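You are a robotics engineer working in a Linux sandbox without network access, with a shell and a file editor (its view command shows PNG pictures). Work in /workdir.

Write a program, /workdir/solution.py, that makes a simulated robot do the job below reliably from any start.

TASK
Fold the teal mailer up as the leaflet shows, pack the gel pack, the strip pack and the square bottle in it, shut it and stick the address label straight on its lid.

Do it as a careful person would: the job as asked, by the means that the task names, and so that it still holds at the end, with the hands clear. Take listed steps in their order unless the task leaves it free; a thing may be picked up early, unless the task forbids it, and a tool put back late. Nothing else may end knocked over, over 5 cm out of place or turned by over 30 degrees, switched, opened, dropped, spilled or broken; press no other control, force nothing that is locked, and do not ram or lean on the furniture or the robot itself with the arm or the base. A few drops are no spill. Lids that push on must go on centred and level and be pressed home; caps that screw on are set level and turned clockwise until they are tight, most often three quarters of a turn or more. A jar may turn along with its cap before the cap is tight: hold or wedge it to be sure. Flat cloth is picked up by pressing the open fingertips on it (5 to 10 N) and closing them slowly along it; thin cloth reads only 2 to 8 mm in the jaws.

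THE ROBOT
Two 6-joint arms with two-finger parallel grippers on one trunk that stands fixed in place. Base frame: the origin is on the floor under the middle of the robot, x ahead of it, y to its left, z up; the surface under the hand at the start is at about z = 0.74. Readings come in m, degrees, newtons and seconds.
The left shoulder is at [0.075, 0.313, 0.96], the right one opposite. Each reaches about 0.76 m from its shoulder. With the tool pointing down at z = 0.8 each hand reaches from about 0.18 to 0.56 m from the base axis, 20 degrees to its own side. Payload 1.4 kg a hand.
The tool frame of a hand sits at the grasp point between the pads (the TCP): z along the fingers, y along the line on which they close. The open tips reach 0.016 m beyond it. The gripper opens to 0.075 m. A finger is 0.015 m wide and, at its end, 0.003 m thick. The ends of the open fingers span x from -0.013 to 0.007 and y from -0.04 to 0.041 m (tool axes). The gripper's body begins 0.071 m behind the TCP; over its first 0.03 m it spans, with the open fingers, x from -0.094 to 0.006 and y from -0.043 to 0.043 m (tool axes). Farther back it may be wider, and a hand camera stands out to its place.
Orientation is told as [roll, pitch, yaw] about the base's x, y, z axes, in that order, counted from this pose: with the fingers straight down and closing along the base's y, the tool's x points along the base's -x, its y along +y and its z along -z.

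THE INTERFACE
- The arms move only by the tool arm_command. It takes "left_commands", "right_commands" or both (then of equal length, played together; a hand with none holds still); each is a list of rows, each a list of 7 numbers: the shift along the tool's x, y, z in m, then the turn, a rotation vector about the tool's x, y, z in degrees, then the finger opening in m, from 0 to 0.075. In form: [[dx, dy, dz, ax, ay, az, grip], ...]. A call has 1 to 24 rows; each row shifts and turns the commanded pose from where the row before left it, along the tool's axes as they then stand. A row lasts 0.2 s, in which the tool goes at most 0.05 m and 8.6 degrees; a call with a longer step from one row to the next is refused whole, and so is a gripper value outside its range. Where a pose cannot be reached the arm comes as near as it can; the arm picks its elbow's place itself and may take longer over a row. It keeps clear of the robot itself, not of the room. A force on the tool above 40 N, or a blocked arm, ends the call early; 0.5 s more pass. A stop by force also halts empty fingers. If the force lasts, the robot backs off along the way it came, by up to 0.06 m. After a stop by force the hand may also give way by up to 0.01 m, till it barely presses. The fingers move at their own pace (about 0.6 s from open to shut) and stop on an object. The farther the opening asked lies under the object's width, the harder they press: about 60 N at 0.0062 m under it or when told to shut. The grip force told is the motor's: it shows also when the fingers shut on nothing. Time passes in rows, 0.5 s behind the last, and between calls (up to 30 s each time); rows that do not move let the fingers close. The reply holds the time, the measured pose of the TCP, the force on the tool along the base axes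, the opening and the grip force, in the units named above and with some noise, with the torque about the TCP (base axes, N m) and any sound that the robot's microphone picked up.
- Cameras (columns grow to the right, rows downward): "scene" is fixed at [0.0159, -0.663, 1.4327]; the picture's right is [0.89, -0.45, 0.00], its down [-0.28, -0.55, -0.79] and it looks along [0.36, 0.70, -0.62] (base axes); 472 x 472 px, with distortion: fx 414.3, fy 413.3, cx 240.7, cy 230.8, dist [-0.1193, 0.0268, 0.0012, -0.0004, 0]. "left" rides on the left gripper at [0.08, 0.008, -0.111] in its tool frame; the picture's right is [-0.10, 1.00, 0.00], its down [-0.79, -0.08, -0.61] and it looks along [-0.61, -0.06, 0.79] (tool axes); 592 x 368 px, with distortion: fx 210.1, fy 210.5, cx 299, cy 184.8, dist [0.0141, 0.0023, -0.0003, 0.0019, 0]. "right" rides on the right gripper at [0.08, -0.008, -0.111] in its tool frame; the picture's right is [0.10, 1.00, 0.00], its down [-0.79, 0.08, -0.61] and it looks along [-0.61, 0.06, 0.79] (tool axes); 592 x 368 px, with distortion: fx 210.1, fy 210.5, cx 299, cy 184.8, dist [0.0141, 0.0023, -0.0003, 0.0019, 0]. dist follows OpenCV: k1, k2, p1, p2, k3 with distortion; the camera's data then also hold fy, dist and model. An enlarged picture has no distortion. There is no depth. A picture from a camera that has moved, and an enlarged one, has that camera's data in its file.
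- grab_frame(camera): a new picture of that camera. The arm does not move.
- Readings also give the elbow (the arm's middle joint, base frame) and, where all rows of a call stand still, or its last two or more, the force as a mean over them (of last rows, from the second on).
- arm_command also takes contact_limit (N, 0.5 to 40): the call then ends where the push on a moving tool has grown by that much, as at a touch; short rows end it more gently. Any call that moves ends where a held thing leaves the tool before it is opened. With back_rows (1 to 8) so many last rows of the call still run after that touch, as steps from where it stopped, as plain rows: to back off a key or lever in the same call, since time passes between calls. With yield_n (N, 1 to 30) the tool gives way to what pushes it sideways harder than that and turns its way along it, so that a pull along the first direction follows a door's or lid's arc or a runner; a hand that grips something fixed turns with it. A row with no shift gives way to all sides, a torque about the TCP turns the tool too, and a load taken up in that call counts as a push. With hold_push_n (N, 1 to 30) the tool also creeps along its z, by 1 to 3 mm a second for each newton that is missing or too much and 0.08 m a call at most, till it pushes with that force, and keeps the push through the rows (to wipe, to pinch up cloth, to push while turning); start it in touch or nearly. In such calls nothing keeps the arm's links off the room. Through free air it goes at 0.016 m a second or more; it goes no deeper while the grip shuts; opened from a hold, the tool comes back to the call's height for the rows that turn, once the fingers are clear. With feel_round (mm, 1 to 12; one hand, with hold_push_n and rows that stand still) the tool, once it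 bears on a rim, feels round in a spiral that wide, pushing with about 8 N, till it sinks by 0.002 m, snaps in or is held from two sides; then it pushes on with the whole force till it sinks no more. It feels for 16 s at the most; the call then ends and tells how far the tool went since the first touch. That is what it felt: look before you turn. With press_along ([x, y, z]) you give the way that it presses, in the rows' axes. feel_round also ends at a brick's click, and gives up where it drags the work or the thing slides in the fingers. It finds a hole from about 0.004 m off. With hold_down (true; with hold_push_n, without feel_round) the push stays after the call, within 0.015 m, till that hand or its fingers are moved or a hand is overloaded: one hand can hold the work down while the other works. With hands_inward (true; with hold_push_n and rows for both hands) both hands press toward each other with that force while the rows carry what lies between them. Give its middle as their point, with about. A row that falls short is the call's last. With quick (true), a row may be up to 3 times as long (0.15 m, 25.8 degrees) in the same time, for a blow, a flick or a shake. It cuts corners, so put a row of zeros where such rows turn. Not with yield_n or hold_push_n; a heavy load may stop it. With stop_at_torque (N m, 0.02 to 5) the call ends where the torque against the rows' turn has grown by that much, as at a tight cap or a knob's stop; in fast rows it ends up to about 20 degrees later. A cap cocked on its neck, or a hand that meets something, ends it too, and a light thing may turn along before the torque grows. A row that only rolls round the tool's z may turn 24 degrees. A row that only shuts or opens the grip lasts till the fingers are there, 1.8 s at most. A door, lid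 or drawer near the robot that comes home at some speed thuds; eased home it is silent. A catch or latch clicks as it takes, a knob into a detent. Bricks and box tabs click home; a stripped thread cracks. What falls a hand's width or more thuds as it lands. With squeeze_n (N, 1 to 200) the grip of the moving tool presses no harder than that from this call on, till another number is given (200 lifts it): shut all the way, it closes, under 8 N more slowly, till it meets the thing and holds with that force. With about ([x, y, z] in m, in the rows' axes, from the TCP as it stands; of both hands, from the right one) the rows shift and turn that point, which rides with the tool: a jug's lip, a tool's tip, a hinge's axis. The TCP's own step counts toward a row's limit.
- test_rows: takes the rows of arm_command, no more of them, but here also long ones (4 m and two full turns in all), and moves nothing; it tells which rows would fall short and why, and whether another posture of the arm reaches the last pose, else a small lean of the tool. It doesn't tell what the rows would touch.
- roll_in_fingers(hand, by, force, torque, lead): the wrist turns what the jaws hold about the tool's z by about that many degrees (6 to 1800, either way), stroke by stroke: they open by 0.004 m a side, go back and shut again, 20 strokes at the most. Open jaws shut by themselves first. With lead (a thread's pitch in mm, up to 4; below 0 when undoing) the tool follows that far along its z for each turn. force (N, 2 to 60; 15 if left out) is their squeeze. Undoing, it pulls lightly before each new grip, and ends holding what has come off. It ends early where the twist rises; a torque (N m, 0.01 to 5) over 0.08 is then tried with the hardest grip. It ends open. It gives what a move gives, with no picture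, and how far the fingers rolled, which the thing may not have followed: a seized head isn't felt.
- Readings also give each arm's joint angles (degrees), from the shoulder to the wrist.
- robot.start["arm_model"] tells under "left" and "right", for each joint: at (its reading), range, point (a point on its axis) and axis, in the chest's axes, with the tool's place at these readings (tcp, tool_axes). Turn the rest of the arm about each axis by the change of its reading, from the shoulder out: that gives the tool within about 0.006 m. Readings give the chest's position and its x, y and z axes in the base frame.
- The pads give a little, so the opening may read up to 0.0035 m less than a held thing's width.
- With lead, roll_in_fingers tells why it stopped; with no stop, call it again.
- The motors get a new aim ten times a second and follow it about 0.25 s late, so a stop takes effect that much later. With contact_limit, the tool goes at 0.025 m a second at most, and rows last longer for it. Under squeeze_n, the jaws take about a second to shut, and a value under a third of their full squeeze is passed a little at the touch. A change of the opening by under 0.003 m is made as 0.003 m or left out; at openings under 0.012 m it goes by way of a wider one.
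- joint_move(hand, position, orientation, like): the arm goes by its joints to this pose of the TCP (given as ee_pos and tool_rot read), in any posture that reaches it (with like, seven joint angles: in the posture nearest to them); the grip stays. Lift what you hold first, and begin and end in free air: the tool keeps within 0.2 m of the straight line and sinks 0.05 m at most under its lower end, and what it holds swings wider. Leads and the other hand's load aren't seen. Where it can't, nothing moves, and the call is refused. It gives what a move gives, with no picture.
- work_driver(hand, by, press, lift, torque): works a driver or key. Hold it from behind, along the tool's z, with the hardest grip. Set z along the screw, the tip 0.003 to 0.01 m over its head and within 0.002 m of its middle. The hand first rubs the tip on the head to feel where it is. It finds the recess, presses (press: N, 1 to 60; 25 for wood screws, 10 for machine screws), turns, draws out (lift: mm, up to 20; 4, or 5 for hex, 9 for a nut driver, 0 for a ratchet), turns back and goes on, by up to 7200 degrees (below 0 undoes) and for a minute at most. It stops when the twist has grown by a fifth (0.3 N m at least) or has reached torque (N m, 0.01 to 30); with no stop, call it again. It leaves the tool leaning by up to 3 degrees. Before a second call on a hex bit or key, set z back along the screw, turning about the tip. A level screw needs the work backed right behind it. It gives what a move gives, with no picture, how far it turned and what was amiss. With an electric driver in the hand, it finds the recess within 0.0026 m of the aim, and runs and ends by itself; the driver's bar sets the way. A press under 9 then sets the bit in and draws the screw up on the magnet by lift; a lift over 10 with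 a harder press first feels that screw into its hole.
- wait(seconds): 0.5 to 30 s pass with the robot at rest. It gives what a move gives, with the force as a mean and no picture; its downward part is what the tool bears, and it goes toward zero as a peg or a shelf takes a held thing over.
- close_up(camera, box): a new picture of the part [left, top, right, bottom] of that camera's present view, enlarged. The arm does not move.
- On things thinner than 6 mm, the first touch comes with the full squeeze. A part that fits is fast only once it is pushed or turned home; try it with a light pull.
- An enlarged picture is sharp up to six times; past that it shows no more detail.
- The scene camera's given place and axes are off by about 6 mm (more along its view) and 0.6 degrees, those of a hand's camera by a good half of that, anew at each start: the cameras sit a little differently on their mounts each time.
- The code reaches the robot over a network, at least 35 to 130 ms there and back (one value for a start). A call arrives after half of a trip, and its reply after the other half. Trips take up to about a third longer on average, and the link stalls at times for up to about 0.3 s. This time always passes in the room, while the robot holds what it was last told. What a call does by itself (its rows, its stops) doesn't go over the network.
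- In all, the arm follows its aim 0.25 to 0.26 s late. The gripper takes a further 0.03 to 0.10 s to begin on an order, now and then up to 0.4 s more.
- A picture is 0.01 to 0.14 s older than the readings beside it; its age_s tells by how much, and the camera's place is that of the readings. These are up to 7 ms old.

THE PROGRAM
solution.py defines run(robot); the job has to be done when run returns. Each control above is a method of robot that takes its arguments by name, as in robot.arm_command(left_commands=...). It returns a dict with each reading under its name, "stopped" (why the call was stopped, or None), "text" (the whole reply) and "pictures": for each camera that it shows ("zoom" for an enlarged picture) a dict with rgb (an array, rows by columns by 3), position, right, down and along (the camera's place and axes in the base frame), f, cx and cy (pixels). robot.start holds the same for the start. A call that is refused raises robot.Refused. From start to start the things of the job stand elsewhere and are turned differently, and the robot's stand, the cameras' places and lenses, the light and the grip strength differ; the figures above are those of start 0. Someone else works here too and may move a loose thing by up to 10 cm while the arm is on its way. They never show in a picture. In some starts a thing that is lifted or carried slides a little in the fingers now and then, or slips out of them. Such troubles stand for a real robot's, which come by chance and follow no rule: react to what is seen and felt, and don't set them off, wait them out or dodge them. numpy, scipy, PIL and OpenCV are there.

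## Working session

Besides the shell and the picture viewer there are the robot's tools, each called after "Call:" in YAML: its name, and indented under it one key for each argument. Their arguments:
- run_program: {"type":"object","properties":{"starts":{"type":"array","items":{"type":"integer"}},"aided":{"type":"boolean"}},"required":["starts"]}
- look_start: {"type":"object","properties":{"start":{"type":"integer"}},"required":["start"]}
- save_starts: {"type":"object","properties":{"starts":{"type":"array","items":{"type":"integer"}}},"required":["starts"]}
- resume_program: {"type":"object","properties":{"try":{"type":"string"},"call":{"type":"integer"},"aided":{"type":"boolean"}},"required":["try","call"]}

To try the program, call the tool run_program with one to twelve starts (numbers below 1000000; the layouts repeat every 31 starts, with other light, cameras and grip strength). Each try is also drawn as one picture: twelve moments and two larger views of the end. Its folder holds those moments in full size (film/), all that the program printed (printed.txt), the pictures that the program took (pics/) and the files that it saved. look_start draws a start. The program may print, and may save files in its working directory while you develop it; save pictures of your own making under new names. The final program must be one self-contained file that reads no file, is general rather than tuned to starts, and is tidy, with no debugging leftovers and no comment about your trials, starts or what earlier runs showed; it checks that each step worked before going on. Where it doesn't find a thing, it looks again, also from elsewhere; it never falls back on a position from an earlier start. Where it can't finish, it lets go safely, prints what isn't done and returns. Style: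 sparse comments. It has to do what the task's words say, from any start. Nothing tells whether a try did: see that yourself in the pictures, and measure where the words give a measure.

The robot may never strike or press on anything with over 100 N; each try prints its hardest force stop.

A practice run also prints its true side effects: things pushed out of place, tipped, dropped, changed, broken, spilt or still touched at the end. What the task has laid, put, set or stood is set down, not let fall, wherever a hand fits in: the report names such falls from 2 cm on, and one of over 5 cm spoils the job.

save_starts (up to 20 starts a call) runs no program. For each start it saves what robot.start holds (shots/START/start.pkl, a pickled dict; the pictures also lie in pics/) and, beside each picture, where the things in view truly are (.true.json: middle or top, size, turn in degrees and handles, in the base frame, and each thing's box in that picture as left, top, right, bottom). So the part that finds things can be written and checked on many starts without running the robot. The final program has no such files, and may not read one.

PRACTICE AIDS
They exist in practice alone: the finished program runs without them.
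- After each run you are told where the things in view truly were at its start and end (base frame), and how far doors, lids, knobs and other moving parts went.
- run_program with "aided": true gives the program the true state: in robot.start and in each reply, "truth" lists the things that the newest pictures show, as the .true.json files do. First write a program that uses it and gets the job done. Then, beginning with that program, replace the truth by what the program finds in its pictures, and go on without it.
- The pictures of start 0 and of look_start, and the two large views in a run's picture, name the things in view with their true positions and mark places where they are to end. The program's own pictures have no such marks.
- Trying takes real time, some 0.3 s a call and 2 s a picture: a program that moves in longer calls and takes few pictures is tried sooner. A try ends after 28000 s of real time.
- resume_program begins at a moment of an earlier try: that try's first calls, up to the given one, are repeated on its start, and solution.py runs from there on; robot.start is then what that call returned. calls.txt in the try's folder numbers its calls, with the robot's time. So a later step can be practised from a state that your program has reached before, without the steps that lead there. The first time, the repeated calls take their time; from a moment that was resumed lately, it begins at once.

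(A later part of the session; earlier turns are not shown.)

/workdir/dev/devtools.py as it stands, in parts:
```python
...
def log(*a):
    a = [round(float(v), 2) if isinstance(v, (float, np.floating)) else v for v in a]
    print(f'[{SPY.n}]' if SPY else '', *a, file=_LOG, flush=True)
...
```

Call:
run_program:
  starts: [1,5,7,9,14,20,23,29,10,27]
  aided: true

```text
start 1: the program ran to its end; ended at 123 s after 79 calls; force stops 0; side effects: none; picture: runs/081_start1/film.png
truly, at the start (base frame, m): teal mailer middle [0.447, 0.064, 0.741], turned -68.0 degrees; gel pack middle [0.645, 0.327, 0.748], turned 159.0 degrees; teal mailer inside top [0.45, 0.065, 0.743], turned -68.0 degrees; strip pack middle [0.534, 0.384, 0.748], turned 103.0 degrees; square bottle middle [0.447, 0.461, 0.755], turned -31.0 degrees; address label middle [0.402, -0.277, 0.815], turned -102.0 degrees; label feeder middle [0.438, -0.285, 0.777], turned -102.0 degrees; manifold lid middle [0.393, 0.824, 0.765], turned -90.0 degrees; teal mailer right front ear middle [0.415, -0.077, 0.741], turned to -0.0 degrees (shut 90.0, open 0.0); stopcock holder middle [0.5, 0.84, 0.748], turned -90.0 degrees; teal mailer right inner wall middle [0.518, -0.114, 0.741], turned to 0.0 degrees (shut 90.0, open 0.0); teal mailer right wall top middle [0.506, -0.085, 0.741], turned to 0.0 degrees (shut 90.0, open 0.0); teal mailer left inner wall middle [0.375, 0.241, 0.741], turned to 0.0 degrees (shut 90.0, open 0.0); teal mailer right outer wall middle [0.494, -0.055, 0.741], turned to -0.0 degrees (shut 90.0, open 0.0)
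truly, at the end (base frame, m): teal mailer middle [0.411, -0.033, 0.742], turned -45.0 degrees; gel pack middle [0.393, 0.386, 0.748], turned 149.0 degrees; teal mailer inside top [0.413, -0.03, 0.743], turned -45.0 degrees; strip pack middle [0.534, 0.384, 0.748], turned 103.0 degrees; square bottle middle [0.447, 0.461, 0.755], turned -31.0 degrees; address label middle [0.402, -0.277, 0.815], turned -102.0 degrees; teal mailer front wall middle [0.357, -0.087, 0.76], turned to 39.8 degrees (shut 90.0, open 0.0); teal mailer left front ear middle [0.273, -0.003, 0.76], turned to 0.0 degrees (shut 90.0, open 0.0); teal mailer left outer wall middle [0.32, 0.056, 0.742], turned to 0.5 degrees (shut 90.0, open 0.0); teal mailer left wall top middle [0.297, 0.079, 0.742], turned to 0.0 degrees (shut 90.0, open 0.0); teal mailer right front ear middle [0.442, -0.17, 0.76], turned to 0.0 degrees (shut 90.0, open 0.0); teal mailer back wall middle [0.469, 0.026, 0.742], turned to 0.1 degrees (shut 90.0, open 0.0); teal mailer left inner wall middle [0.274, 0.101, 0.742], turned to 0.0 degrees (shut 90.0, open 0.0); teal mailer left back ear middle [0.384, 0.108, 0.742], turned to 1.1 degrees (shut 90.0, open 0.0); teal mailer right outer wall middle [0.501, -0.123, 0.742], turned to -0.0 degrees (shut 90.0, open 0.0); teal mailer right wall top middle [0.524, -0.145, 0.742], turned to 0.0 degrees (shut 90.0, open 0.0)
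truly, parts that move: teal mailer right front ear turns from 90 (shut) to 0 (open) degrees: -0 at the start, -0 to -0 on the way, 0 at the end; teal mailer right inner wall turns from 90 (shut) to 0 (open) degrees: 0 at the start, 0 to 0 on the way, 0 at the end; teal mailer right wall top turns from 90 (shut) to 0 (open) degrees: 0 at the start, 0 to 0 on the way, 0 at the end; teal mailer left inner wall turns from 90 (shut) to 0 (open) degrees: 0 at the start, 0 to 0 on the way, 0 at the end; teal mailer right outer wall turns from 90 (shut) to 0 (open) degrees: -0 at the start, -0 to -0 on the way, -0 at the end; teal mailer left wall top turns from 90 (shut) to 0 (open) degrees: 0 at the start, 0 to 0 on the way, 0 at the end; teal mailer left outer wall turns from 90 (shut) to 0 (open) degrees: -0 at the start, -0 to 0.5 on the way, 0.5 at the end; teal mailer left front ear turns from 90 (shut) to 0 (open) degrees: -0 at the start, -0 to -0 on the way, 0 at the end
EXC

start 5: the program ran to its end; ended at 555 s after 339 calls; force stops 0; side effects: wj mailer lid is still touched; wj mailer left dust is still touched; wj mailer right inner is still touched; picture: runs/081_start5/film.png
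truly, at the start (base frame, m): teal mailer middle [0.388, -0.03, 0.741], turned -84.0 degrees; gel pack middle [0.594, 0.108, 0.751], turned 61.0 degrees; teal mailer inside top [0.392, -0.03, 0.743], turned -84.0 degrees; strip pack middle [0.484, 0.29, 0.748], turned 140.0 degrees; square bottle middle [0.401, 0.182, 0.758], turned -91.0 degrees; address label middle [0.555, -0.413, 0.815], turned -98.0 degrees; teal mailer right front ear middle [0.319, -0.157, 0.742], turned to -0.0 degrees (shut 90.0, open 0.0); teal mailer right outer wall middle [0.402, -0.157, 0.742], turned to -0.0 degrees (shut 90.0, open 0.0); teal mailer front wall middle [0.306, -0.039, 0.741], turned to 0.0 degrees (shut 90.0, open 0.0); teal mailer right wall top middle [0.405, -0.189, 0.742], turned to -0.0 degrees (shut 90.0, open 0.0); teal mailer right inner wall middle [0.408, -0.221, 0.742], turned to -0.0 degrees (shut 90.0, open 0.0); manifold lid middle [0.343, 0.674, 0.765], turned -90.0 degrees; teal mailer right back ear middle [0.482, -0.139, 0.741], turned to -0.0 degrees (shut 90.0, open 0.0); teal mailer back wall middle [0.471, -0.021, 0.741], turned to -0.0 degrees (shut 90.0, open 0.0); teal mailer left front ear middle [0.294, 0.079, 0.741], turned to -0.0 degrees (shut 90.0, open 0.0); teal mailer left outer wall middle [0.374, 0.097, 0.741], turned to -0.0 degrees (shut 90.0, open 0.0)
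truly, at the end (base frame, m): teal mailer middle [0.301, -0.012, 0.776], turned -60.0 degrees; gel pack middle [0.456, 0.382, 0.748], turned 0.0 degrees; teal mailer inside top [0.304, -0.01, 0.775], turned -60.0 degrees; strip pack middle [0.518, 0.472, 0.748], turned 151.0 degrees; square bottle middle [0.4, 0.508, 0.755], turned -89.0 degrees; address label middle [0.555, -0.413, 0.815], turned -98.0 degrees; teal mailer right inner wall middle [0.406, -0.143, 0.809], turned to 58.5 degrees (shut 90.0, open 0.0); teal mailer left lid wing middle [0.342, 0.136, 0.806], turned to -1.6 degrees (shut 90.0, open 0.0); teal mailer right wall top middle [0.386, -0.146, 0.786], turned to 11.9 degrees (shut 90.0, open 0.0); teal mailer left back ear middle [0.302, 0.125, 0.748], turned to 1.4 degrees (shut 90.0, open 0.0); teal mailer right outer wall middle [0.367, -0.121, 0.781], turned to 10.6 degrees (shut 90.0, open 0.0); teal mailer lid middle [0.395, 0.042, 0.806], turned to 66.6 degrees (shut 90.0, open 0.0); teal mailer right front ear middle [0.343, -0.1, 0.818], turned to 82.9 degrees (shut 90.0, open 0.0); teal mailer right back ear middle [0.403, -0.063, 0.772], turned to 89.7 degrees (shut 90.0, open 0.0); teal mailer back wall middle [0.362, 0.023, 0.749], turned to 51.2 degrees (shut 90.0, open 0.0); teal mailer right lid wing middle [0.449, -0.052, 0.807], turned to -1.2 degrees (shut 90.0, open 0.0)
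truly, parts that move: teal mailer right front ear turns from 90 (shut) to 0 (open) degrees: -0 at the start, -49.8 to 141.7 on the way, 82.9 at the end; teal mailer right outer wall turns from 90 (shut) to 0 (open) degrees: -0 at the start, -0 to 90.5 on the way, 10.6 at the end; teal mailer front wall turns from 90 (shut) to 0 (open) degrees: 0 at the start, 0 to 153.8 on the way, 89.1 at the end; teal mailer right wall top turns from 90 (shut) to 0 (open) degrees: -0 at the start, -6.4 to 98.2 on the way, 11.9 at the end; teal mailer right inner wall turns from 90 (shut) to 0 (open) degrees: -0 at the start, -0 to 127.3 on the way, 58.5 at the end; teal mailer right back ear turns from 90 (shut) to 0 (open) degrees: -0 at the start, -0 to 152.7 on the way, 89.7 at the end; teal mailer back wall turns from 90 (shut) to 0 (open) degrees: -0 at the start, -0.9 to 123.6 on the way, 51.2 at the end; teal mailer left front ear turns from 90 (shut) to 0 (open) degrees: -0 at the start, -49.8 to -0 on the way, -21.2 at the end
EXC

start 7: the program ran to its end; ended at 474 s after 272 calls; force stops 0; side effects: wj mailer lid is still touched; wj mailer left dust is still touched; wj mailer right inner is still touched; picture: runs/081_start7/film.png
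truly, at the start (base frame, m): teal mailer middle [0.366, -0.105, 0.742], turned -28.0 degrees; gel pack middle [0.497, 0.347, 0.748], turned 65.0 degrees; teal mailer inside top [0.368, -0.102, 0.743], turned -28.0 degrees; strip pack middle [0.275, 0.154, 0.748], turned 10.0 degrees; square bottle middle [0.325, 0.263, 0.755], turned 125.0 degrees; address label middle [0.476, -0.406, 0.815], turned -72.0 degrees; teal mailer front wall middle [0.328, -0.178, 0.742], turned to -0.0 degrees (shut 90.0, open 0.0); teal mailer left outer wall middle [0.254, -0.046, 0.742], turned to -0.1 degrees (shut 90.0, open 0.0); teal mailer left front ear middle [0.223, -0.122, 0.742], turned to -0.0 degrees (shut 90.0, open 0.0); teal mailer back wall middle [0.405, -0.032, 0.742], turned to -0.1 degrees (shut 90.0, open 0.0); teal mailer left wall top middle [0.225, -0.03, 0.742], turned to -0.0 degrees (shut 90.0, open 0.0); teal mailer left back ear middle [0.3, 0.022, 0.742], turned to -0.0 degrees (shut 90.0, open 0.0); teal mailer left inner wall middle [0.197, -0.016, 0.741], turned to -0.0 degrees (shut 90.0, open 0.0); teal mailer right outer wall middle [0.479, -0.165, 0.742], turned to -0.0 degrees (shut 90.0, open 0.0); teal mailer right front ear middle [0.433, -0.233, 0.742], turned to -0.0 degrees (shut 90.0, open 0.0); teal mailer lid middle [0.444, 0.04, 0.742], turned to -0.0 degrees (shut 90.0, open 0.0)
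truly, at the end (base frame, m): teal mailer middle [0.359, 0.077, 0.77], turned -78.0 degrees; gel pack middle [0.5, 0.499, 0.748], turned 59.0 degrees; teal mailer inside top [0.363, 0.077, 0.769], turned -78.0 degrees; square bottle middle [0.335, 0.504, 0.755], turned 119.0 degrees; address label middle [0.476, -0.406, 0.815], turned -72.0 degrees; teal mailer left lid wing middle [0.437, 0.204, 0.816], turned to 1.4 degrees (shut 90.0, open 0.0); teal mailer right wall top middle [0.411, -0.059, 0.805], turned to 14.8 degrees (shut 90.0, open 0.0); teal mailer right inner wall middle [0.428, -0.074, 0.827], turned to -0.7 degrees (shut 90.0, open 0.0); teal mailer right outer wall middle [0.394, -0.039, 0.786], turned to 42.1 degrees (shut 90.0, open 0.0); teal mailer left back ear middle [0.405, 0.208, 0.752], turned to -0.2 degrees (shut 90.0, open 0.0); teal mailer right front ear middle [0.366, -0.02, 0.814], turned to 89.1 degrees (shut 90.0, open 0.0); teal mailer lid middle [0.46, 0.098, 0.816], turned to 64.4 degrees (shut 90.0, open 0.0); teal mailer right back ear middle [0.442, -0.01, 0.773], turned to 73.1 degrees (shut 90.0, open 0.0); teal mailer back wall middle [0.431, 0.092, 0.752], turned to 53.3 degrees (shut 90.0, open 0.0); teal mailer tuck flap middle [0.465, 0.099, 0.893], turned to 0.0 degrees (shut 90.0, open 0.0); teal mailer left outer wall middle [0.333, 0.201, 0.771], turned to 2.5 degrees (shut 90.0, open 0.0)
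truly, parts that move: teal mailer front wall turns from 90 (shut) to 0 (open) degrees: -0 at the start, -0 to 153.8 on the way, 80.7 at the end; teal mailer left outer wall turns from 90 (shut) to 0 (open) degrees: -0.1 at the start, -0.1 to 2.5 on the way, 2.5 at the end; teal mailer left front ear turns from 90 (shut) to 0 (open) degrees: -0 at the start, -49.9 to -0 on the way, -23.7 at the end; teal mailer back wall turns from 90 (shut) to 0 (open) degrees: -0.1 at the start, -0.6 to 120.2 on the way, 53.3 at the end; teal mailer left wall top turns from 90 (shut) to 0 (open) degrees: -0 at the start, -0 to 0.3 on the way, 0.3 at the end; teal mailer left back ear turns from 90 (shut) to 0 (open) degrees: -0 at the start, -0.5 to 0.6 on the way, -0.2 at the end; teal mailer left inner wall turns from 90 (shut) to 0 (open) degrees: -0 at the start, -0 to 0.1 on the way, 0.1 at the end; teal mailer right outer wall turns from 90 (shut) to 0 (open) degrees: -0 at the start, -0 to 110 on the way, 42.1 at the end
EXC

start 9: the program ran to its end; ended at 511 s after 324 calls; force stops 1, the hardest at 40 N; side effects: wj mailer lid is still touched; wj mailer left dust is still touched; wj mailer right inner is still touched; picture: runs/081_start9/film.png
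truly, at the start (base frame, m): teal mailer middle [0.445, 0.014, 0.741], turned -60.0 degrees; gel pack middle [0.564, 0.258, 0.75], turned 93.0 degrees; teal mailer inside top [0.449, 0.016, 0.743], turned -60.0 degrees; strip pack middle [0.435, 0.327, 0.748], turned -3.0 degrees; square bottle middle [0.344, 0.281, 0.755], turned 99.0 degrees; address label middle [0.645, -0.225, 0.815], turned -93.0 degrees; teal mailer left inner wall middle [0.348, 0.179, 0.741], turned to -0.0 degrees (shut 90.0, open 0.0); teal mailer left wall top middle [0.364, 0.152, 0.741], turned to -0.0 degrees (shut 90.0, open 0.0); teal mailer left outer wall middle [0.381, 0.124, 0.741], turned to -0.0 degrees (shut 90.0, open 0.0); teal mailer left front ear middle [0.315, 0.075, 0.741], turned to -0.0 degrees (shut 90.0, open 0.0); teal mailer left back ear middle [0.456, 0.158, 0.742], turned to 0.0 degrees (shut 90.0, open 0.0); teal mailer left lid wing middle [0.533, 0.191, 0.741], turned to -0.0 degrees (shut 90.0, open 0.0); teal mailer front wall middle [0.374, -0.028, 0.741], turned to 0.0 degrees (shut 90.0, open 0.0); teal mailer back wall middle [0.517, 0.056, 0.741], turned to -0.0 degrees (shut 90.0, open 0.0); teal mailer lid middle [0.587, 0.097, 0.741], turned to -0.0 degrees (shut 90.0, open 0.0); teal mailer right front ear middle [0.435, -0.13, 0.741], turned to -0.0 degrees (shut 90.0, open 0.0)
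truly, at the end (base frame, m): teal mailer middle [0.34, 0.053, 0.764], turned -78.0 degrees; gel pack middle [0.509, 0.407, 0.748], turned 151.0 degrees; teal mailer inside top [0.344, 0.054, 0.764], turned -78.0 degrees; strip pack middle [0.483, 0.522, 0.748], turned 1.0 degrees; square bottle middle [0.348, 0.521, 0.755], turned 121.0 degrees; address label middle [0.645, -0.225, 0.815], turned -93.0 degrees; teal mailer left lid wing middle [0.421, 0.181, 0.819], turned to 0.4 degrees (shut 90.0, open 0.0); teal mailer right wall top middle [0.387, -0.083, 0.803], turned to 12.8 degrees (shut 90.0, open 0.0); teal mailer right inner wall middle [0.395, -0.068, 0.827], turned to 67.2 degrees (shut 90.0, open 0.0); teal mailer right outer wall middle [0.373, -0.062, 0.782], turned to 42.6 degrees (shut 90.0, open 0.0); teal mailer left back ear middle [0.388, 0.185, 0.754], turned to 0.7 degrees (shut 90.0, open 0.0); teal mailer lid middle [0.443, 0.075, 0.819], turned to 60.4 degrees (shut 90.0, open 0.0); teal mailer right front ear middle [0.343, -0.047, 0.804], turned to 82.2 degrees (shut 90.0, open 0.0); teal mailer right back ear middle [0.424, -0.029, 0.775], turned to 83.6 degrees (shut 90.0, open 0.0); teal mailer back wall middle [0.414, 0.069, 0.754], turned to 49.3 degrees (shut 90.0, open 0.0); teal mailer right lid wing middle [0.466, -0.03, 0.82], turned to 0.1 degrees (shut 90.0, open 0.0)
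truly, parts that move: teal mailer left inner wall turns from 90 (shut) to 0 (open) degrees: -0 at the start, -0.1 to -0 on the way, -0 at the end; teal mailer left wall top turns from 90 (shut) to 0 (open) degrees: -0 at the start, -0.1 to 0.1 on the way, 0.1 at the end; teal mailer left outer wall turns from 90 (shut) to 0 (open) degrees: -0 at the start, -0 to 2 on the way, 0.5 at the end; teal mailer left front ear turns from 90 (shut) to 0 (open) degrees: -0 at the start, -53.2 to 0.3 on the way, -27.8 at the end; teal mailer left back ear turns from 90 (shut) to 0 (open) degrees: 0 at the start, -0.8 to 2.2 on the way, 0.7 at the end; teal mailer left lid wing turns from 90 (shut) to 0 (open) degrees: -0 at the start, -0 to 0.4 on the way, 0.4 at the end; teal mailer front wall turns from 90 (shut) to 0 (open) degrees: 0 at the start, 0 to 154.8 on the way, 86 at the end; teal mailer back wall turns from 90 (shut) to 0 (open) degrees: -0 at the start, -0.7 to 121.9 on the way, 49.3 at the end
EXC

start 14: the program ran to its end; ended at 878 s after 560 calls; force stops 0; side effects: none; picture: runs/081_start14/film.png
truly, at the start (base frame, m): teal mailer middle [0.434, -0.061, 0.741], turned -91.0 degrees; gel pack middle [0.461, 0.218, 0.748], turned -11.0 degrees; teal mailer inside top [0.438, -0.061, 0.743], turned -91.0 degrees; strip pack middle [0.7, 0.185, 0.748], turned -162.0 degrees; square bottle middle [0.574, 0.184, 0.755], turned 133.0 degrees; address label middle [0.658, -0.382, 0.815], turned -76.0 degrees; teal mailer right front ear middle [0.35, -0.178, 0.741], turned to -0.0 degrees (shut 90.0, open 0.0); teal mailer front wall middle [0.351, -0.059, 0.741], turned to -0.0 degrees (shut 90.0, open 0.0); teal mailer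 left front ear middle [0.354, 0.06, 0.741], turned to -0.0 degrees (shut 90.0, open 0.0); teal mailer right outer wall middle [0.431, -0.188, 0.741], turned to -0.0 degrees (shut 90.0, open 0.0); teal mailer right wall top middle [0.431, -0.22, 0.741], turned to 0.0 degrees (shut 90.0, open 0.0); teal mailer left inner wall middle [0.437, 0.131, 0.741], turned to 0.0 degrees (shut 90.0, open 0.0); teal mailer left wall top middle [0.437, 0.099, 0.741], turned to 0.0 degrees (shut 90.0, open 0.0); teal mailer right inner wall middle [0.43, -0.252, 0.741], turned to 0.0 degrees (shut 90.0, open 0.0); teal mailer left outer wall middle [0.436, 0.067, 0.741], turned to -0.0 degrees (shut 90.0, open 0.0); teal mailer right back ear middle [0.513, -0.181, 0.741], turned to 0.0 degrees (shut 90.0, open 0.0)
truly, at the end (base frame, m): address label middle [0.658, -0.382, 0.815], turned -76.0 degrees; teal mailer right wall top middle [0.387, -0.096, 0.8], turned to 82.0 degrees (shut 90.0, open 0.0); teal mailer left wall top middle [0.396, 0.094, 0.8], turned to 80.1 degrees (shut 90.0, open 0.0); teal mailer right outer wall middle [0.387, -0.099, 0.771], turned to 89.6 degrees (shut 90.0, open 0.0); teal mailer right inner wall middle [0.387, -0.092, 0.772], turned to 97.2 degrees (shut 90.0, open 0.0); teal mailer left outer wall middle [0.396, 0.097, 0.771], turned to 89.6 degrees (shut 90.0, open 0.0); teal mailer left inner wall middle [0.396, 0.09, 0.772], turned to 99.0 degrees (shut 90.0, open 0.0); teal mailer left lid wing middle [0.396, 0.081, 0.777], turned to 103.3 degrees (shut 90.0, open 0.0); teal mailer lid middle [0.392, -0.001, 0.797], turned to 91.2 degrees (shut 90.0, open 0.0); teal mailer front wall middle [0.337, 0.001, 0.77], turned to 89.1 degrees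 (shut 90.0, open 0.0); teal mailer back wall middle [0.445, -0.003, 0.771], turned to 91.3 degrees (shut 90.0, open 0.0); label feeder middle [0.694, -0.373, 0.777], turned -76.0 degrees
truly, parts that move: teal mailer right front ear turns from 90 (shut) to 0 (open) degrees: -0 at the start, -48.7 to 142.7 on the way, 89.5 at the end; teal mailer front wall turns from 90 (shut) to 0 (open) degrees: -0 at the start, -0 to 153.5 on the way, 89.1 at the end; teal mailer left front ear turns from 90 (shut) to 0 (open) degrees: -0 at the start, -48.7 to 163.4 on the way, 89.5 at the end; teal mailer right outer wall turns from 90 (shut) to 0 (open) degrees: -0 at the start, -0 to 90.5 on the way, 89.6 at the end; teal mailer right wall top turns from 90 (shut) to 0 (open) degrees: 0 at the start, 0 to 99.2 on the way, 82 at the end; teal mailer left inner wall turns from 90 (shut) to 0 (open) degrees: 0 at the start, 0 to 107.5 on the way, 99 at the end; teal mailer left wall top turns from 90 (shut) to 0 (open) degrees: 0 at the start, 0 to 98.5 on the way, 80.1 at the end; teal mailer right inner wall turns from 90 (shut) to 0 (open) degrees: 0 at the start, 0 to 110.2 on the way, 97.2 at the end

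start 20: the program ran to its end; ended at 651 s after 390 calls; force stops 0; side effects: none; picture: runs/081_start20/film.png
truly, at the start (base frame, m): teal mailer middle [0.358, -0.155, 0.742], turned -56.0 degrees; gel pack middle [0.423, 0.174, 0.748], turned -161.0 degrees; teal mailer inside top [0.362, -0.153, 0.743], turned -56.0 degrees; strip pack middle [0.388, 0.281, 0.748], turned 96.0 degrees; square bottle middle [0.313, 0.133, 0.755], turned -64.0 degrees; address label middle [0.499, -0.391, 0.815], turned -114.0 degrees; teal mailer front wall middle [0.29, -0.202, 0.742], turned to -0.0 degrees (shut 90.0, open 0.0); teal mailer right front ear middle [0.358, -0.299, 0.742], turned to -0.0 degrees (shut 90.0, open 0.0); teal mailer right outer wall middle [0.43, -0.26, 0.742], turned to -0.0 degrees (shut 90.0, open 0.0); teal mailer back wall middle [0.427, -0.108, 0.742], turned to -0.0 degrees (shut 90.0, open 0.0); teal mailer right wall top middle [0.449, -0.287, 0.742], turned to -0.0 degrees (shut 90.0, open 0.0); teal mailer left front ear middle [0.224, -0.103, 0.742], turned to -0.0 degrees (shut 90.0, open 0.0); teal mailer right back ear middle [0.493, -0.207, 0.742], turned to -0.0 degrees (shut 90.0, open 0.0); teal mailer left outer wall middle [0.286, -0.05, 0.742], turned to -0.0 degrees (shut 90.0, open 0.0); teal mailer left inner wall middle [0.25, 0.003, 0.742], turned to -0.0 degrees (shut 90.0, open 0.0); teal mailer right inner wall middle [0.467, -0.313, 0.742], turned to -0.0 degrees (shut 90.0, open 0.0)
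truly, at the end (base frame, m): teal mailer middle [0.374, 0.008, 0.741], turned -50.0 degrees; gel pack middle [0.353, 0.025, 0.751], turned 130.0 degrees; strip pack middle [0.352, 0.025, 0.768], turned -49.0 degrees; square bottle middle [0.279, 0.515, 0.755], turned -60.0 degrees; address label middle [0.499, -0.391, 0.815], turned -114.0 degrees; stopcock holder middle [0.4, 0.69, 0.748], turned -90.0 degrees; gauge holder middle [0.49, 0.71, 0.749], turned -90.0 degrees; manifold lid middle [0.293, 0.693, 0.765], turned -91.0 degrees; teal mailer right wall top middle [0.436, -0.064, 0.8], turned to 80.6 degrees (shut 90.0, open 0.0); label feeder middle [0.533, -0.406, 0.777], turned -114.0 degrees; teal mailer front wall middle [0.332, -0.027, 0.77], turned to 89.3 degrees (shut 90.0, open 0.0); teal mailer right outer wall middle [0.438, -0.066, 0.771], turned to 89.6 degrees (shut 90.0, open 0.0); teal mailer right lid wing middle [0.486, -0.038, 0.853], turned to 0.3 degrees (shut 90.0, open 0.0); teal mailer tuck flap middle [0.418, 0.046, 0.93], turned to 0.0 degrees (shut 90.0, open 0.0); teal mailer lid middle [0.416, 0.045, 0.852], turned to -0.6 degrees (shut 90.0, open 0.0); teal mailer back wall middle [0.415, 0.044, 0.771], turned to 89.3 degrees (shut 90.0, open 0.0)
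truly, parts that move: teal mailer front wall turns from 90 (shut) to 0 (open) degrees: -0 at the start, -0 to 154.6 on the way, 89.3 at the end; teal mailer right front ear turns from 90 (shut) to 0 (open) degrees: -0 at the start, -52.5 to 139.9 on the way, 89.5 at the end; teal mailer right outer wall turns from 90 (shut) to 0 (open) degrees: -0 at the start, -0 to 90.5 on the way, 89.6 at the end; teal mailer back wall turns from 90 (shut) to 0 (open) degrees: -0 at the start, -1.4 to 120.5 on the way, 89.3 at the end; teal mailer right wall top turns from 90 (shut) to 0 (open) degrees: -0 at the start, -0 to 98 on the way, 80.6 at the end; teal mailer left front ear turns from 90 (shut) to 0 (open) degrees: -0 at the start, -52.5 to 153 on the way, 89.5 at the end; teal mailer right back ear turns from 90 (shut) to 0 (open) degrees: -0 at the start, -0 to 152.8 on the way, 89.5 at the end; teal mailer left outer wall turns from 90 (shut) to 0 (open) degrees: -0 at the start, -0 to 90.5 on the way, 89.6 at the end
EXC

start 23: the program ran to its end; ended at 703 s after 427 calls; force stops 1, the hardest at 44 N; side effects: none; picture: runs/081_start23/film.png
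truly, at the start (base frame, m): teal mailer middle [0.45, 0.081, 0.742], turned -142.0 degrees; gel pack middle [0.385, 0.301, 0.748], turned -141.0 degrees; teal mailer inside top [0.452, 0.078, 0.743], turned -142.0 degrees; strip pack middle [0.634, 0.337, 0.748], turned 88.0 degrees; square bottle middle [0.435, 0.442, 0.755], turned -30.0 degrees; address label middle [0.586, -0.255, 0.815], turned -94.0 degrees; teal mailer right inner wall middle [0.298, -0.035, 0.742], turned to -0.0 degrees (shut 90.0, open 0.0); teal mailer right wall top middle [0.323, -0.016, 0.742], turned to -0.0 degrees (shut 90.0, open 0.0); teal mailer right outer wall middle [0.349, 0.004, 0.742], turned to -0.0 degrees (shut 90.0, open 0.0); teal mailer front wall middle [0.4, 0.147, 0.742], turned to -0.0 degrees (shut 90.0, open 0.0); teal mailer right front ear middle [0.306, 0.074, 0.742], turned to -0.0 degrees (shut 90.0, open 0.0); teal mailer left front ear middle [0.494, 0.218, 0.742], turned to -0.0 degrees (shut 90.0, open 0.0); teal mailer right back ear middle [0.405, -0.056, 0.742], turned to -0.0 degrees (shut 90.0, open 0.0); teal mailer left outer wall middle [0.551, 0.159, 0.742], turned to -0.0 degrees (shut 90.0, open 0.0); teal mailer right lid wing middle [0.465, -0.115, 0.742], turned to -0.0 degrees (shut 90.0, open 0.0); teal mailer left wall top middle [0.577, 0.179, 0.742], turned to -0.0 degrees (shut 90.0, open 0.0)
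truly, at the end (base frame, m): teal mailer middle [0.362, -0.031, 0.741], turned -53.0 degrees; gel pack middle [0.336, -0.002, 0.751], turned 127.0 degrees; teal mailer inside top [0.365, -0.029, 0.743], turned -53.0 degrees; strip pack middle [0.336, -0.013, 0.768], turned 128.0 degrees; square bottle middle [0.378, -0.082, 0.778], turned 93.0 degrees; address label middle [0.586, -0.255, 0.815], turned -94.0 degrees; teal mailer left lid wing middle [0.342, 0.089, 0.853], turned to 1.0 degrees (shut 90.0, open 0.0); teal mailer right front ear middle [0.394, -0.126, 0.769], turned to 89.5 degrees (shut 90.0, open 0.0); teal mailer right wall top middle [0.419, -0.107, 0.8], turned to 80.9 degrees (shut 90.0, open 0.0); teal mailer left wall top middle [0.305, 0.045, 0.8], turned to 80.8 degrees (shut 90.0, open 0.0); teal mailer left outer wall middle [0.303, 0.048, 0.771], turned to 89.6 degrees (shut 90.0, open 0.0); teal mailer right outer wall middle [0.421, -0.11, 0.771], turned to 89.6 degrees (shut 90.0, open 0.0); teal mailer right inner wall middle [0.417, -0.104, 0.772], turned to 98.3 degrees (shut 90.0, open 0.0); teal mailer tuck flap middle [0.409, 0.004, 0.93], turned to -0.1 degrees (shut 90.0, open 0.0); teal mailer left inner wall middle [0.307, 0.042, 0.772], turned to 98.4 degrees (shut 90.0, open 0.0); teal mailer front wall middle [0.318, -0.064, 0.77], turned to 89.1 degrees (shut 90.0, open 0.0)
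truly, parts that move: teal mailer right inner wall turns from 90 (shut) to 0 (open) degrees: -0 at the start, -0 to 107.9 on the way, 98.3 at the end; teal mailer right wall top turns from 90 (shut) to 0 (open) degrees: -0 at the start, -0 to 98.4 on the way, 80.9 at the end; teal mailer right outer wall turns from 90 (shut) to 0 (open) degrees: -0 at the start, -0.6 to 90.5 on the way, 89.6 at the end; teal mailer front wall turns from 90 (shut) to 0 (open) degrees: -0 at the start, -0 to 154.3 on the way, 89.1 at the end; teal mailer right front ear turns from 90 (shut) to 0 (open) degrees: -0 at the start, -51.5 to 141.5 on the way, 89.5 at the end; teal mailer left front ear turns from 90 (shut) to 0 (open) degrees: -0 at the start, -51.5 to 157.9 on the way, 89.5 at the end; teal mailer right back ear turns from 90 (shut) to 0 (open) degrees: -0 at the start, -0 to 151.3 on the way, 89.5 at the end; teal mailer left outer wall turns from 90 (shut) to 0 (open) degrees: -0 at the start, -0 to 90.5 on the way, 89.6 at the end
EXC

start 29: the program ran to its end; ended at 578 s after 324 calls; force stops 0; side effects: wj mailer right side is still touched; wj mailer right inner is still touched; picture: runs/081_start29/film.png
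truly, at the start (base frame, m): teal mailer middle [0.464, -0.009, 0.741], turned -81.0 degrees; gel pack middle [0.536, 0.409, 0.748], turned 38.0 degrees; teal mailer inside top [0.468, -0.008, 0.743], turned -81.0 degrees; strip pack middle [0.643, 0.301, 0.748], turned -40.0 degrees; square bottle middle [0.437, 0.296, 0.755], turned 99.0 degrees; address label middle [0.565, -0.284, 0.815], turned -126.0 degrees; teal mailer front wall middle [0.383, -0.023, 0.741], turned to 0.0 degrees (shut 90.0, open 0.0); teal mailer left inner wall middle [0.433, 0.18, 0.741], turned to 0.0 degrees (shut 90.0, open 0.0); teal mailer right front ear middle [0.403, -0.14, 0.741], turned to -0.0 degrees (shut 90.0, open 0.0); teal mailer left wall top middle [0.438, 0.149, 0.741], turned to 0.0 degrees (shut 90.0, open 0.0); teal mailer left front ear middle [0.364, 0.094, 0.741], turned to -0.0 degrees (shut 90.0, open 0.0); teal mailer left outer wall middle [0.443, 0.117, 0.741], turned to -0.0 degrees (shut 90.0, open 0.0); teal mailer right outer wall middle [0.485, -0.135, 0.741], turned to -0.0 degrees (shut 90.0, open 0.0); teal mailer right wall top middle [0.491, -0.167, 0.741], turned to 0.0 degrees (shut 90.0, open 0.0); teal mailer left back ear middle [0.525, 0.121, 0.741], turned to 0.0 degrees (shut 90.0, open 0.0); teal mailer right inner wall middle [0.496, -0.198, 0.741], turned to 0.0 degrees (shut 90.0, open 0.0)
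truly, at the end (base frame, m): teal mailer middle [0.427, -0.007, 0.741], turned -103.0 degrees; gel pack middle [0.536, 0.409, 0.748], turned 38.0 degrees; teal mailer inside top [0.431, -0.008, 0.743], turned -103.0 degrees; strip pack middle [0.406, 0.38, 0.748], turned 89.0 degrees; square bottle middle [0.44, 0.488, 0.755], turned 88.0 degrees; address label middle [0.565, -0.284, 0.815], turned -126.0 degrees; teal mailer right wall top middle [0.405, -0.099, 0.8], turned to 82.5 degrees (shut 90.0, open 0.0); teal mailer right inner wall middle [0.406, -0.096, 0.772], turned to 98.0 degrees (shut 90.0, open 0.0); teal mailer right outer wall middle [0.404, -0.103, 0.771], turned to 90.0 degrees (shut 90.0, open 0.0); teal mailer right front ear middle [0.375, -0.093, 0.77], turned to 89.5 degrees (shut 90.0, open 0.0); teal mailer left lid wing middle [0.506, 0.085, 0.853], turned to 0.5 degrees (shut 90.0, open 0.0); teal mailer right back ear middle [0.435, -0.107, 0.77], turned to 89.5 degrees (shut 90.0, open 0.0); teal mailer lid middle [0.482, -0.02, 0.852], turned to 0.5 degrees (shut 90.0, open 0.0); teal mailer left back ear middle [0.508, 0.096, 0.769], turned to -1.4 degrees (shut 90.0, open 0.0); teal mailer right lid wing middle [0.457, -0.125, 0.853], turned to 0.2 degrees (shut 90.0, open 0.0); teal mailer front wall middle [0.373, 0.005, 0.77], turned to 88.1 degrees (shut 90.0, open 0.0)
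truly, parts that move: teal mailer front wall turns from 90 (shut) to 0 (open) degrees: 0 at the start, 0 to 153.6 on the way, 88.1 at the end; teal mailer left inner wall turns from 90 (shut) to 0 (open) degrees: 0 at the start, 0 to 0 on the way, -0 at the end; teal mailer right front ear turns from 90 (shut) to 0 (open) degrees: -0 at the start, -49.1 to 142 on the way, 89.5 at the end; teal mailer left wall top turns from 90 (shut) to 0 (open) degrees: 0 at the start, 0 to 0.1 on the way, 0.1 at the end; teal mailer left front ear turns from 90 (shut) to 0 (open) degrees: -0 at the start, -49.1 to -0 on the way, -26.5 at the end; teal mailer left outer wall turns from 90 (shut) to 0 (open) degrees: -0 at the start, -0 to 1.8 on the way, 0.5 at the end; teal mailer right outer wall turns from 90 (shut) to 0 (open) degrees: -0 at the start, -0 to 90.5 on the way, 90 at the end; teal mailer right wall top turns from 90 (shut) to 0 (open) degrees: 0 at the start, 0 to 98.4 on the way, 82.5 at the end
EXC

start 10: the program ran to its end; ended at 758 s after 519 calls; force stops 0; side effects: none; picture: runs/081_start10/film.png
truly, at the start (base frame, m): teal mailer middle [0.458, -0.055, 0.742], turned -116.0 degrees; gel pack middle [0.365, 0.314, 0.748], turned 165.0 degrees; teal mailer inside top [0.461, -0.057, 0.743], turned -116.0 degrees; strip pack middle [0.617, 0.219, 0.748], turned 171.0 degrees; square bottle middle [0.438, 0.219, 0.755], turned -21.0 degrees; address label middle [0.502, -0.387, 0.815], turned -74.0 degrees; teal mailer right front ear middle [0.332, -0.125, 0.742], turned to -0.0 degrees (shut 90.0, open 0.0); teal mailer right outer wall middle [0.401, -0.169, 0.742], turned to -0.0 degrees (shut 90.0, open 0.0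); teal mailer right wall top middle [0.387, -0.198, 0.742], turned to -0.0 degrees (shut 90.0, open 0.0); teal mailer left front ear middle [0.437, 0.087, 0.742], turned to -0.0 degrees (shut 90.0, open 0.0); teal mailer right inner wall middle [0.373, -0.227, 0.742], turned to -0.0 degrees (shut 90.0, open 0.0); teal mailer front wall middle [0.383, -0.019, 0.742], turned to -0.0 degrees (shut 90.0, open 0.0); teal mailer right back ear middle [0.478, -0.198, 0.742], turned to -0.0 degrees (shut 90.0, open 0.0); teal mailer left wall top middle [0.528, 0.088, 0.742], turned to -0.0 degrees (shut 90.0, open 0.0); teal mailer left inner wall middle [0.542, 0.117, 0.742], turned to -0.0 degrees (shut 90.0, open 0.0); teal mailer left outer wall middle [0.514, 0.059, 0.742], turned to -0.0 degrees (shut 90.0, open 0.0)
truly, at the end (base frame, m): gel pack middle [0.371, 0.029, 0.751], turned 87.0 degrees; strip pack middle [0.365, 0.02, 0.768], turned 87.0 degrees; square bottle middle [0.357, -0.057, 0.758], turned -9.0 degrees; address label middle [0.502, -0.387, 0.815], turned -74.0 degrees; teal mailer right wall top middle [0.362, -0.106, 0.8], turned to 81.5 degrees (shut 90.0, open 0.0); teal mailer left wall top middle [0.371, 0.084, 0.8], turned to 80.6 degrees (shut 90.0, open 0.0); teal mailer right lid wing middle [0.36, -0.093, 0.792], turned to 103.2 degrees (shut 90.0, open 0.0); teal mailer right outer wall middle [0.361, -0.109, 0.771], turned to 89.6 degrees (shut 90.0, open 0.0); teal mailer left front ear middle [0.34, 0.086, 0.77], turned to 89.5 degrees (shut 90.0, open 0.0); teal mailer left lid wing middle [0.368, 0.071, 0.792], turned to 103.3 degrees (shut 90.0, open 0.0); teal mailer right inner wall middle [0.362, -0.102, 0.772], turned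 to 97.7 degrees (shut 90.0, open 0.0); teal mailer left outer wall middle [0.372, 0.087, 0.771], turned to 89.6 degrees (shut 90.0, open 0.0); teal mailer left inner wall middle [0.371, 0.08, 0.772], turned to 98.6 degrees (shut 90.0, open 0.0); label feeder middle [0.537, -0.377, 0.777], turned -74.0 degrees; teal mailer tuck flap middle [0.317, -0.009, 0.799], turned to 99.3 degrees (shut 90.0, open 0.0); teal mailer lid middle [0.369, -0.011, 0.812], turned to 75.9 degrees (shut 90.0, open 0.0)
truly, parts that move: teal mailer right front ear turns from 90 (shut) to 0 (open) degrees: -0 at the start, -52.5 to 141.1 on the way, 89.5 at the end; teal mailer right outer wall turns from 90 (shut) to 0 (open) degrees: -0 at the start, -0 to 90.5 on the way, 89.6 at the end; teal mailer right wall top turns from 90 (shut) to 0 (open) degrees: -0 at the start, -0 to 98.6 on the way, 81.5 at the end; teal mailer left front ear turns from 90 (shut) to 0 (open) degrees: -0 at the start, -52.5 to 152.4 on the way, 89.5 at the end; teal mailer right inner wall turns from 90 (shut) to 0 (open) degrees: -0 at the start, -0 to 110.4 on the way, 97.7 at the end; teal mailer front wall turns from 90 (shut) to 0 (open) degrees: -0 at the start, -0 to 154.6 on the way, 88.6 at the end; teal mailer right back ear turns from 90 (shut) to 0 (open) degrees: -0 at the start, -0 to 154.2 on the way, 89.5 at the end; teal mailer left wall top turns from 90 (shut) to 0 (open) degrees: -0 at the start, -0 to 98.4 on the way, 80.6 at the end

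start 27: the program ran to its end; ended at 467 s after 287 calls; force stops 0; side effects: wj mailer lid is still touched; wj mailer left dust is still touched; wj mailer right inner is still touched; picture: runs/081_start27/film.png
truly, at the start (base frame, m): teal mailer middle [0.49, 0.03, 0.742], turned -129.0 degrees; gel pack middle [0.546, 0.275, 0.748], turned -35.0 degrees; teal mailer inside top [0.493, 0.027, 0.743], turned -129.0 degrees; strip pack middle [0.564, 0.396, 0.748], turned 82.0 degrees; square bottle middle [0.41, 0.248, 0.755], turned -108.0 degrees; address label middle [0.571, -0.319, 0.815], turned -81.0 degrees; teal mailer right inner wall middle [0.37, -0.12, 0.742], turned to -0.0 degrees (shut 90.0, open 0.0); teal mailer right wall top middle [0.39, -0.095, 0.742], turned to -0.0 degrees (shut 90.0, open 0.0); teal mailer right front ear middle [0.352, -0.012, 0.742], turned to -0.0 degrees (shut 90.0, open 0.0); teal mailer right outer wall middle [0.41, -0.07, 0.742], turned to -0.0 degrees (shut 90.0, open 0.0); teal mailer right back ear middle [0.479, -0.114, 0.742], turned to -0.0 degrees (shut 90.0, open 0.0); teal mailer left front ear middle [0.5, 0.173, 0.742], turned to -0.0 degrees (shut 90.0, open 0.0); teal mailer front wall middle [0.425, 0.081, 0.742], turned to -0.0 degrees (shut 90.0, open 0.0); teal mailer back wall middle [0.555, -0.022, 0.742], turned to -0.0 degrees (shut 90.0, open 0.0); teal mailer right lid wing middle [0.551, -0.158, 0.742], turned to -0.0 degrees (shut 90.0, open 0.0); teal mailer left outer wall middle [0.569, 0.129, 0.742], turned to -0.0 degrees (shut 90.0, open 0.0)
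truly, at the end (base frame, m): teal mailer middle [0.351, 0.082, 0.768], turned -74.0 degrees; gel pack middle [0.434, 0.388, 0.748], turned -1.0 degrees; strip pack middle [0.564, 0.396, 0.748], turned 82.0 degrees; square bottle middle [0.411, 0.506, 0.755], turned -91.0 degrees; address label middle [0.571, -0.319, 0.815], turned -81.0 degrees; teal mailer right inner wall middle [0.409, -0.056, 0.805], turned to 81.7 degrees (shut 90.0, open 0.0); teal mailer left lid wing middle [0.422, 0.214, 0.822], turned to -0.3 degrees (shut 90.0, open 0.0); teal mailer right wall top middle [0.399, -0.069, 0.78], turned to 23.9 degrees (shut 90.0, open 0.0); teal mailer right outer wall middle [0.388, -0.04, 0.774], turned to 10.1 degrees (shut 90.0, open 0.0); teal mailer left back ear middle [0.389, 0.215, 0.755], turned to 0.8 degrees (shut 90.0, open 0.0); teal mailer right front ear middle [0.363, -0.017, 0.808], turned to 81.5 degrees (shut 90.0, open 0.0); teal mailer lid middle [0.451, 0.11, 0.823], turned to 56.9 degrees (shut 90.0, open 0.0); teal mailer right back ear middle [0.436, 0.006, 0.778], turned to 87.8 degrees (shut 90.0, open 0.0); teal mailer right lid wing middle [0.48, 0.006, 0.825], turned to 0.3 degrees (shut 90.0, open 0.0); teal mailer back wall middle [0.422, 0.101, 0.757], turned to 55.7 degrees (shut 90.0, open 0.0); teal mailer left outer wall middle [0.318, 0.205, 0.767], turned to 2.5 degrees (shut 90.0, open 0.0)
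truly, parts that move: teal mailer right inner wall turns from 90 (shut) to 0 (open) degrees: -0 at the start, -0.1 to 125.5 on the way, 81.7 at the end; teal mailer right wall top turns from 90 (shut) to 0 (open) degrees: -0 at the start, -8.7 to 98.3 on the way, 23.9 at the end; teal mailer right front ear turns from 90 (shut) to 0 (open) degrees: -0 at the start, -57.1 to 139.3 on the way, 81.5 at the end; teal mailer right outer wall turns from 90 (shut) to 0 (open) degrees: -0 at the start, -0 to 90.5 on the way, 10.1 at the end; teal mailer right back ear turns from 90 (shut) to 0 (open) degrees: -0 at the start, -0 to 153.5 on the way, 87.8 at the end; teal mailer left front ear turns from 90 (shut) to 0 (open) degrees: -0 at the start, -57.1 to -0 on the way, -31.5 at the end; teal mailer front wall turns from 90 (shut) to 0 (open) degrees: -0 at the start, -0 to 155.9 on the way, 89.4 at the end; teal mailer back wall turns from 90 (shut) to 0 (open) degrees: -0 at the start, -0.5 to 124.3 on the way, 55.7 at the end
EXC
```

```bash
cd /workdir && for d in runs/081_*; do echo "== $d"; grep -E "Failure|Error|NoRoom|^real|  File.*in (fold|roll|pack|fill|close|take|crank|bring|pry|set|carry|latch|shut|right)" $d/log.txt | cut -c1-100 | sed -E 's/  File "[^"]*", //' | tr '\n' '|'; echo; done; tail -22 runs/081_start1/log.txt | cut -c1-200 | head -12
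```

```text
== runs/081_start1
line 1395, in fold_front|line 1351, in bring_front|    raise Failure(f'the {self.name} arm cannot reach far enough')|<run_path>.Failure: the left arm cannot reach far enough|
== runs/081_start10

== runs/081_start14

== runs/081_start20
line 2014, in fill|line 2002, in pack|    raise Failure(f'the {name} cannot be packed')|<run_path>.Failure: the square bottle cannot be packed|
== runs/081_start23
line 2014, in fill|line 2001, in pack|    raise Failure(f'the {name} is not to be seen')|<run_path>.Failure: the square bottle is not to be seen|
== runs/081_start27
line 1649, in fold_sides|line 1643, in fold_side|line 1560, in roll_side|    raise Failure('a side wall does not click home')|<run_path>.Failure: a side wall does not click home|
== runs/081_start29
line 1651, in fold_sides|    raise Failure(f'the {self.name} arm cannot reach far enough')|<run_path>.Failure: the left arm cannot reach far enough|
== runs/081_start5
line 1649, in fold_sides|line 1643, in fold_side|line 1560, in roll_side|    raise Failure('a side wall does not click home')|<run_path>.Failure: a side wall does not click home|
== runs/081_start7
line 1649, in fold_sides|line 1643, in fold_side|line 1560, in roll_side|    raise Failure('a side wall does not click home')|<run_path>.Failure: a side wall does not click home|
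== runs/081_start9
line 1649, in fold_sides|line 1643, in fold_side|line 1560, in roll_side|    raise Failure('a side wall does not click home')|<run_path>.Failure: a side wall does not click home|
    job.fold_front()
    ~~~~~~~~~~~~~~^^
  File "solution.py", line 1395, in fold_front
    self.bring_front(goal)
    ~~~~~~~~~~~~~~~~^^^^^^
  File "solution.py", line 1351, in bring_front
    self.let_go(arm)
    ~~~~~~~~~~~^^^^^
  File "solution.py", line 1212, in let_go
    self.go(arm, backed(arm.goal, back))
    ~~~~~~~^^^^^^^^^^^^^^^^^^^^^^^^^^^^^
  File "solution.py", line 966, in go
```

```bash
cd /workdir && cat > dev/part.sh <<'E'
#!/bin/bash
# part.sh run_start from-pattern [n lines]
cd /workdir; sed -n "/$2/,\$p" runs/$1/log.txt | grep -v "^  \|^Traceback" | head -${3:-40} | sed -E 's/ (fe|be|o|t|i)[LR]=(79|8[0-9]|9[0-9]|10[01])(\([-+][0-9]+\))?//g; s/ +/ /g; s/\[ /[/g; s/\.([] ])/\1/g' | cut -c1-${W:-200}
E
chmod +x dev/part.sh; dev/part.sh 081_start7 "SAVED ears1" 34
```

```text
[188] SAVED ears1
[188] plan rolling [30 391 80 -80] [15 36 87 4 5 50] 0.93 0l.casing:wL=4 1l.casing:wL=4
[195] look 0.14 [0 0 -2] err [-7.5 21.4 -0 ] -0.8 front=82(+1) feL=-24(-1) back=59(+28) feR=68(+17) lid=46(-38) beR=37(+48)
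[197] look 0.11 [-1 0 0] err [-7.5 21.4 -0 ] -6.8 front=82(+1) feL=-24(-1) back=59(+28) feR=68(+17) lid=46(-38) beR=37(+48)
[199] look 0.16 [0 0 0] err [-13.4 22.2 -0 ] -6.8 front=82(+1) feL=-24(-1) back=59(+28) feR=68(+17) lid=46(-38) beR=37(+48)
[199] plan rolling [-1 37] [36 36 66 13 3 50] 0.3 2r.finger:flap=3
[204] under [0.383, 0.073, 0.758] -78.0 t18 iR=3 tR=4 lid=45 oR=4 back=62 feR=68 oL=2 | r at [208.6 -2.1 6.2] goal [205 -0.5 10 ] F [-1.7 0.7 0.7] w 0.0
[207] follow 40 1.42 1.7 r at [148.9 -3 57.9] goal [147.8 -0.5 58.9] F [-2.5 1.4 -1.4] w 41.8
[208] steer 50 0 [-2.2 1.6 1.7] 2.26 [-0 0.5 -0.4]
[213] steer 60 4 [0.4 -1 -0.9] 2.33 [-0 0.3 -3.7]
[215] steer 70 1 [-2.3 -3.2 -0.7] 3.61 [-1.3 -1 -1.2]
[218] follow 100 38.41 4.0 r at [66 7.5 52.1] goal [87.5 -0.5 19 ] F [-0.3 6.4 -14.6] w 36.5
[219] rolled [0.374, 0.072, 0.742] -77.0 t0 tR=73 iR=14 oR=110 beR=128 feR=152 lid=47 back=41 | r at [66 7.5 52.1] goal [87.5 -0.5 19 ] F [-0.3 6.4 -14.6] w 36.5
[223] steer 50 1 [2.6 -0.8 -2 ] 0.0 [0 -0.8 1 ]
[224] steer 60 0 [1.8 1.2 -1.2] 0.14 [0 0.2 -0.1]
[225] steer 70 0 [-1.4 1.5 2 ] 0.04 [-0.1 0.2 -0 ]
[228] follow 100 23.32 4.0 r at [78 -4.4 40.4] goal [87.5 -0.5 19 ] F [-1.7 8.2 -16.3] w 47.0
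[229] rolled [0.374, 0.074, 0.752] -78.0 t11 tR=47 iR=4 lid=48 front=75 back=51 | r at [78 -4.4 40.4] goal [87.5 -0.5 19 ] F [-1.7 8.2 -16.3] w 47.0
[233] steer 50 1 [1 -1.3 -1.3] 0.1 [-0 -0.3 0.3]
[234] steer 60 0 [1.1 1.2 -0.8] 0.37 [-0 0.4 -0.5]
[236] steer 70 1 [-1.2 1.9 2.2] 0.0 [-0.3 0.1 -0.1]
[239] follow 100 25.93 4.0 r at [76.7 -2.7 42.7] goal [87.5 -0.5 19 ] F [-1.7 8.2 -17 ] w 48.9
[240] rolled [0.37, 0.074, 0.76] -79.0 t20 tR=53 lid=50 front=75 | r at [76.7 -2.7 42.7] goal [87.5 -0.5 19 ] F [-1.7 8.2 -17 ] w 48.9
[244] steer 50 1 [2 -0.1 -0.2] 0.0 [-0 -0.2 0.4]
[246] steer 60 1 [0.2 1.4 -0.1] 0.51 [-0 0.5 -1 ]
[247] steer 70 0 [-1.4 2.2 3 ] 0.0 [-0.1 0.1 -0.5]
[250] ! arm_command stopped in row 1 (right hand): the held thing left the tool; the comma []
[251] follow 100 -2.56 3.66 r at [89.1 21.6 59.5] goal [87.2 24.4 61.6] F [-0.1 0.5 0.3] w 35.1
[252] rolled [0.37, 0.075, 0.77] -75.0 t32 tR=32 iR=-1 lid=55 wR=-1 back=61 | r at [89.1 21.6 59.5] goal [87.2 24.4 61.6] F [-0.1 0.5 0.3] w 35.1
[256] shut [0.371, 0.081, 0.769] -78.0 t30 iR=1 lid=60 wR=-11 back=58 | r at [85.9 13.3 58.5] goal [95 -0.5 38 ] F [-0.6 2.2 -8.2] w 5.4
[261] slid [0.37, 0.08, 0.769] -77.0 t30 tR=1 lid=60 wR=-6 back=57 | r at [88.5 10.8 55.2] goal [88 11.8 56.4] F [0 0.5 -17.7] w 5.4
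[265] press 3 0 r at [88.1 -11.6 63.2] goal [84.4 -0 62 ] F [-0.5 4.5 -7.1] w 5.4
[266] press 7 0 r at [87.9 -12.2 62.5] goal [84.4 -0 62 ] F [-0.4 4.1 -10.2] w 5.4
[267] press 11 0 r at [87.7 -12.9 61.7] goal [84.4 -0 62 ] F [-0.4 3.9 -13.8] w 5.4
```

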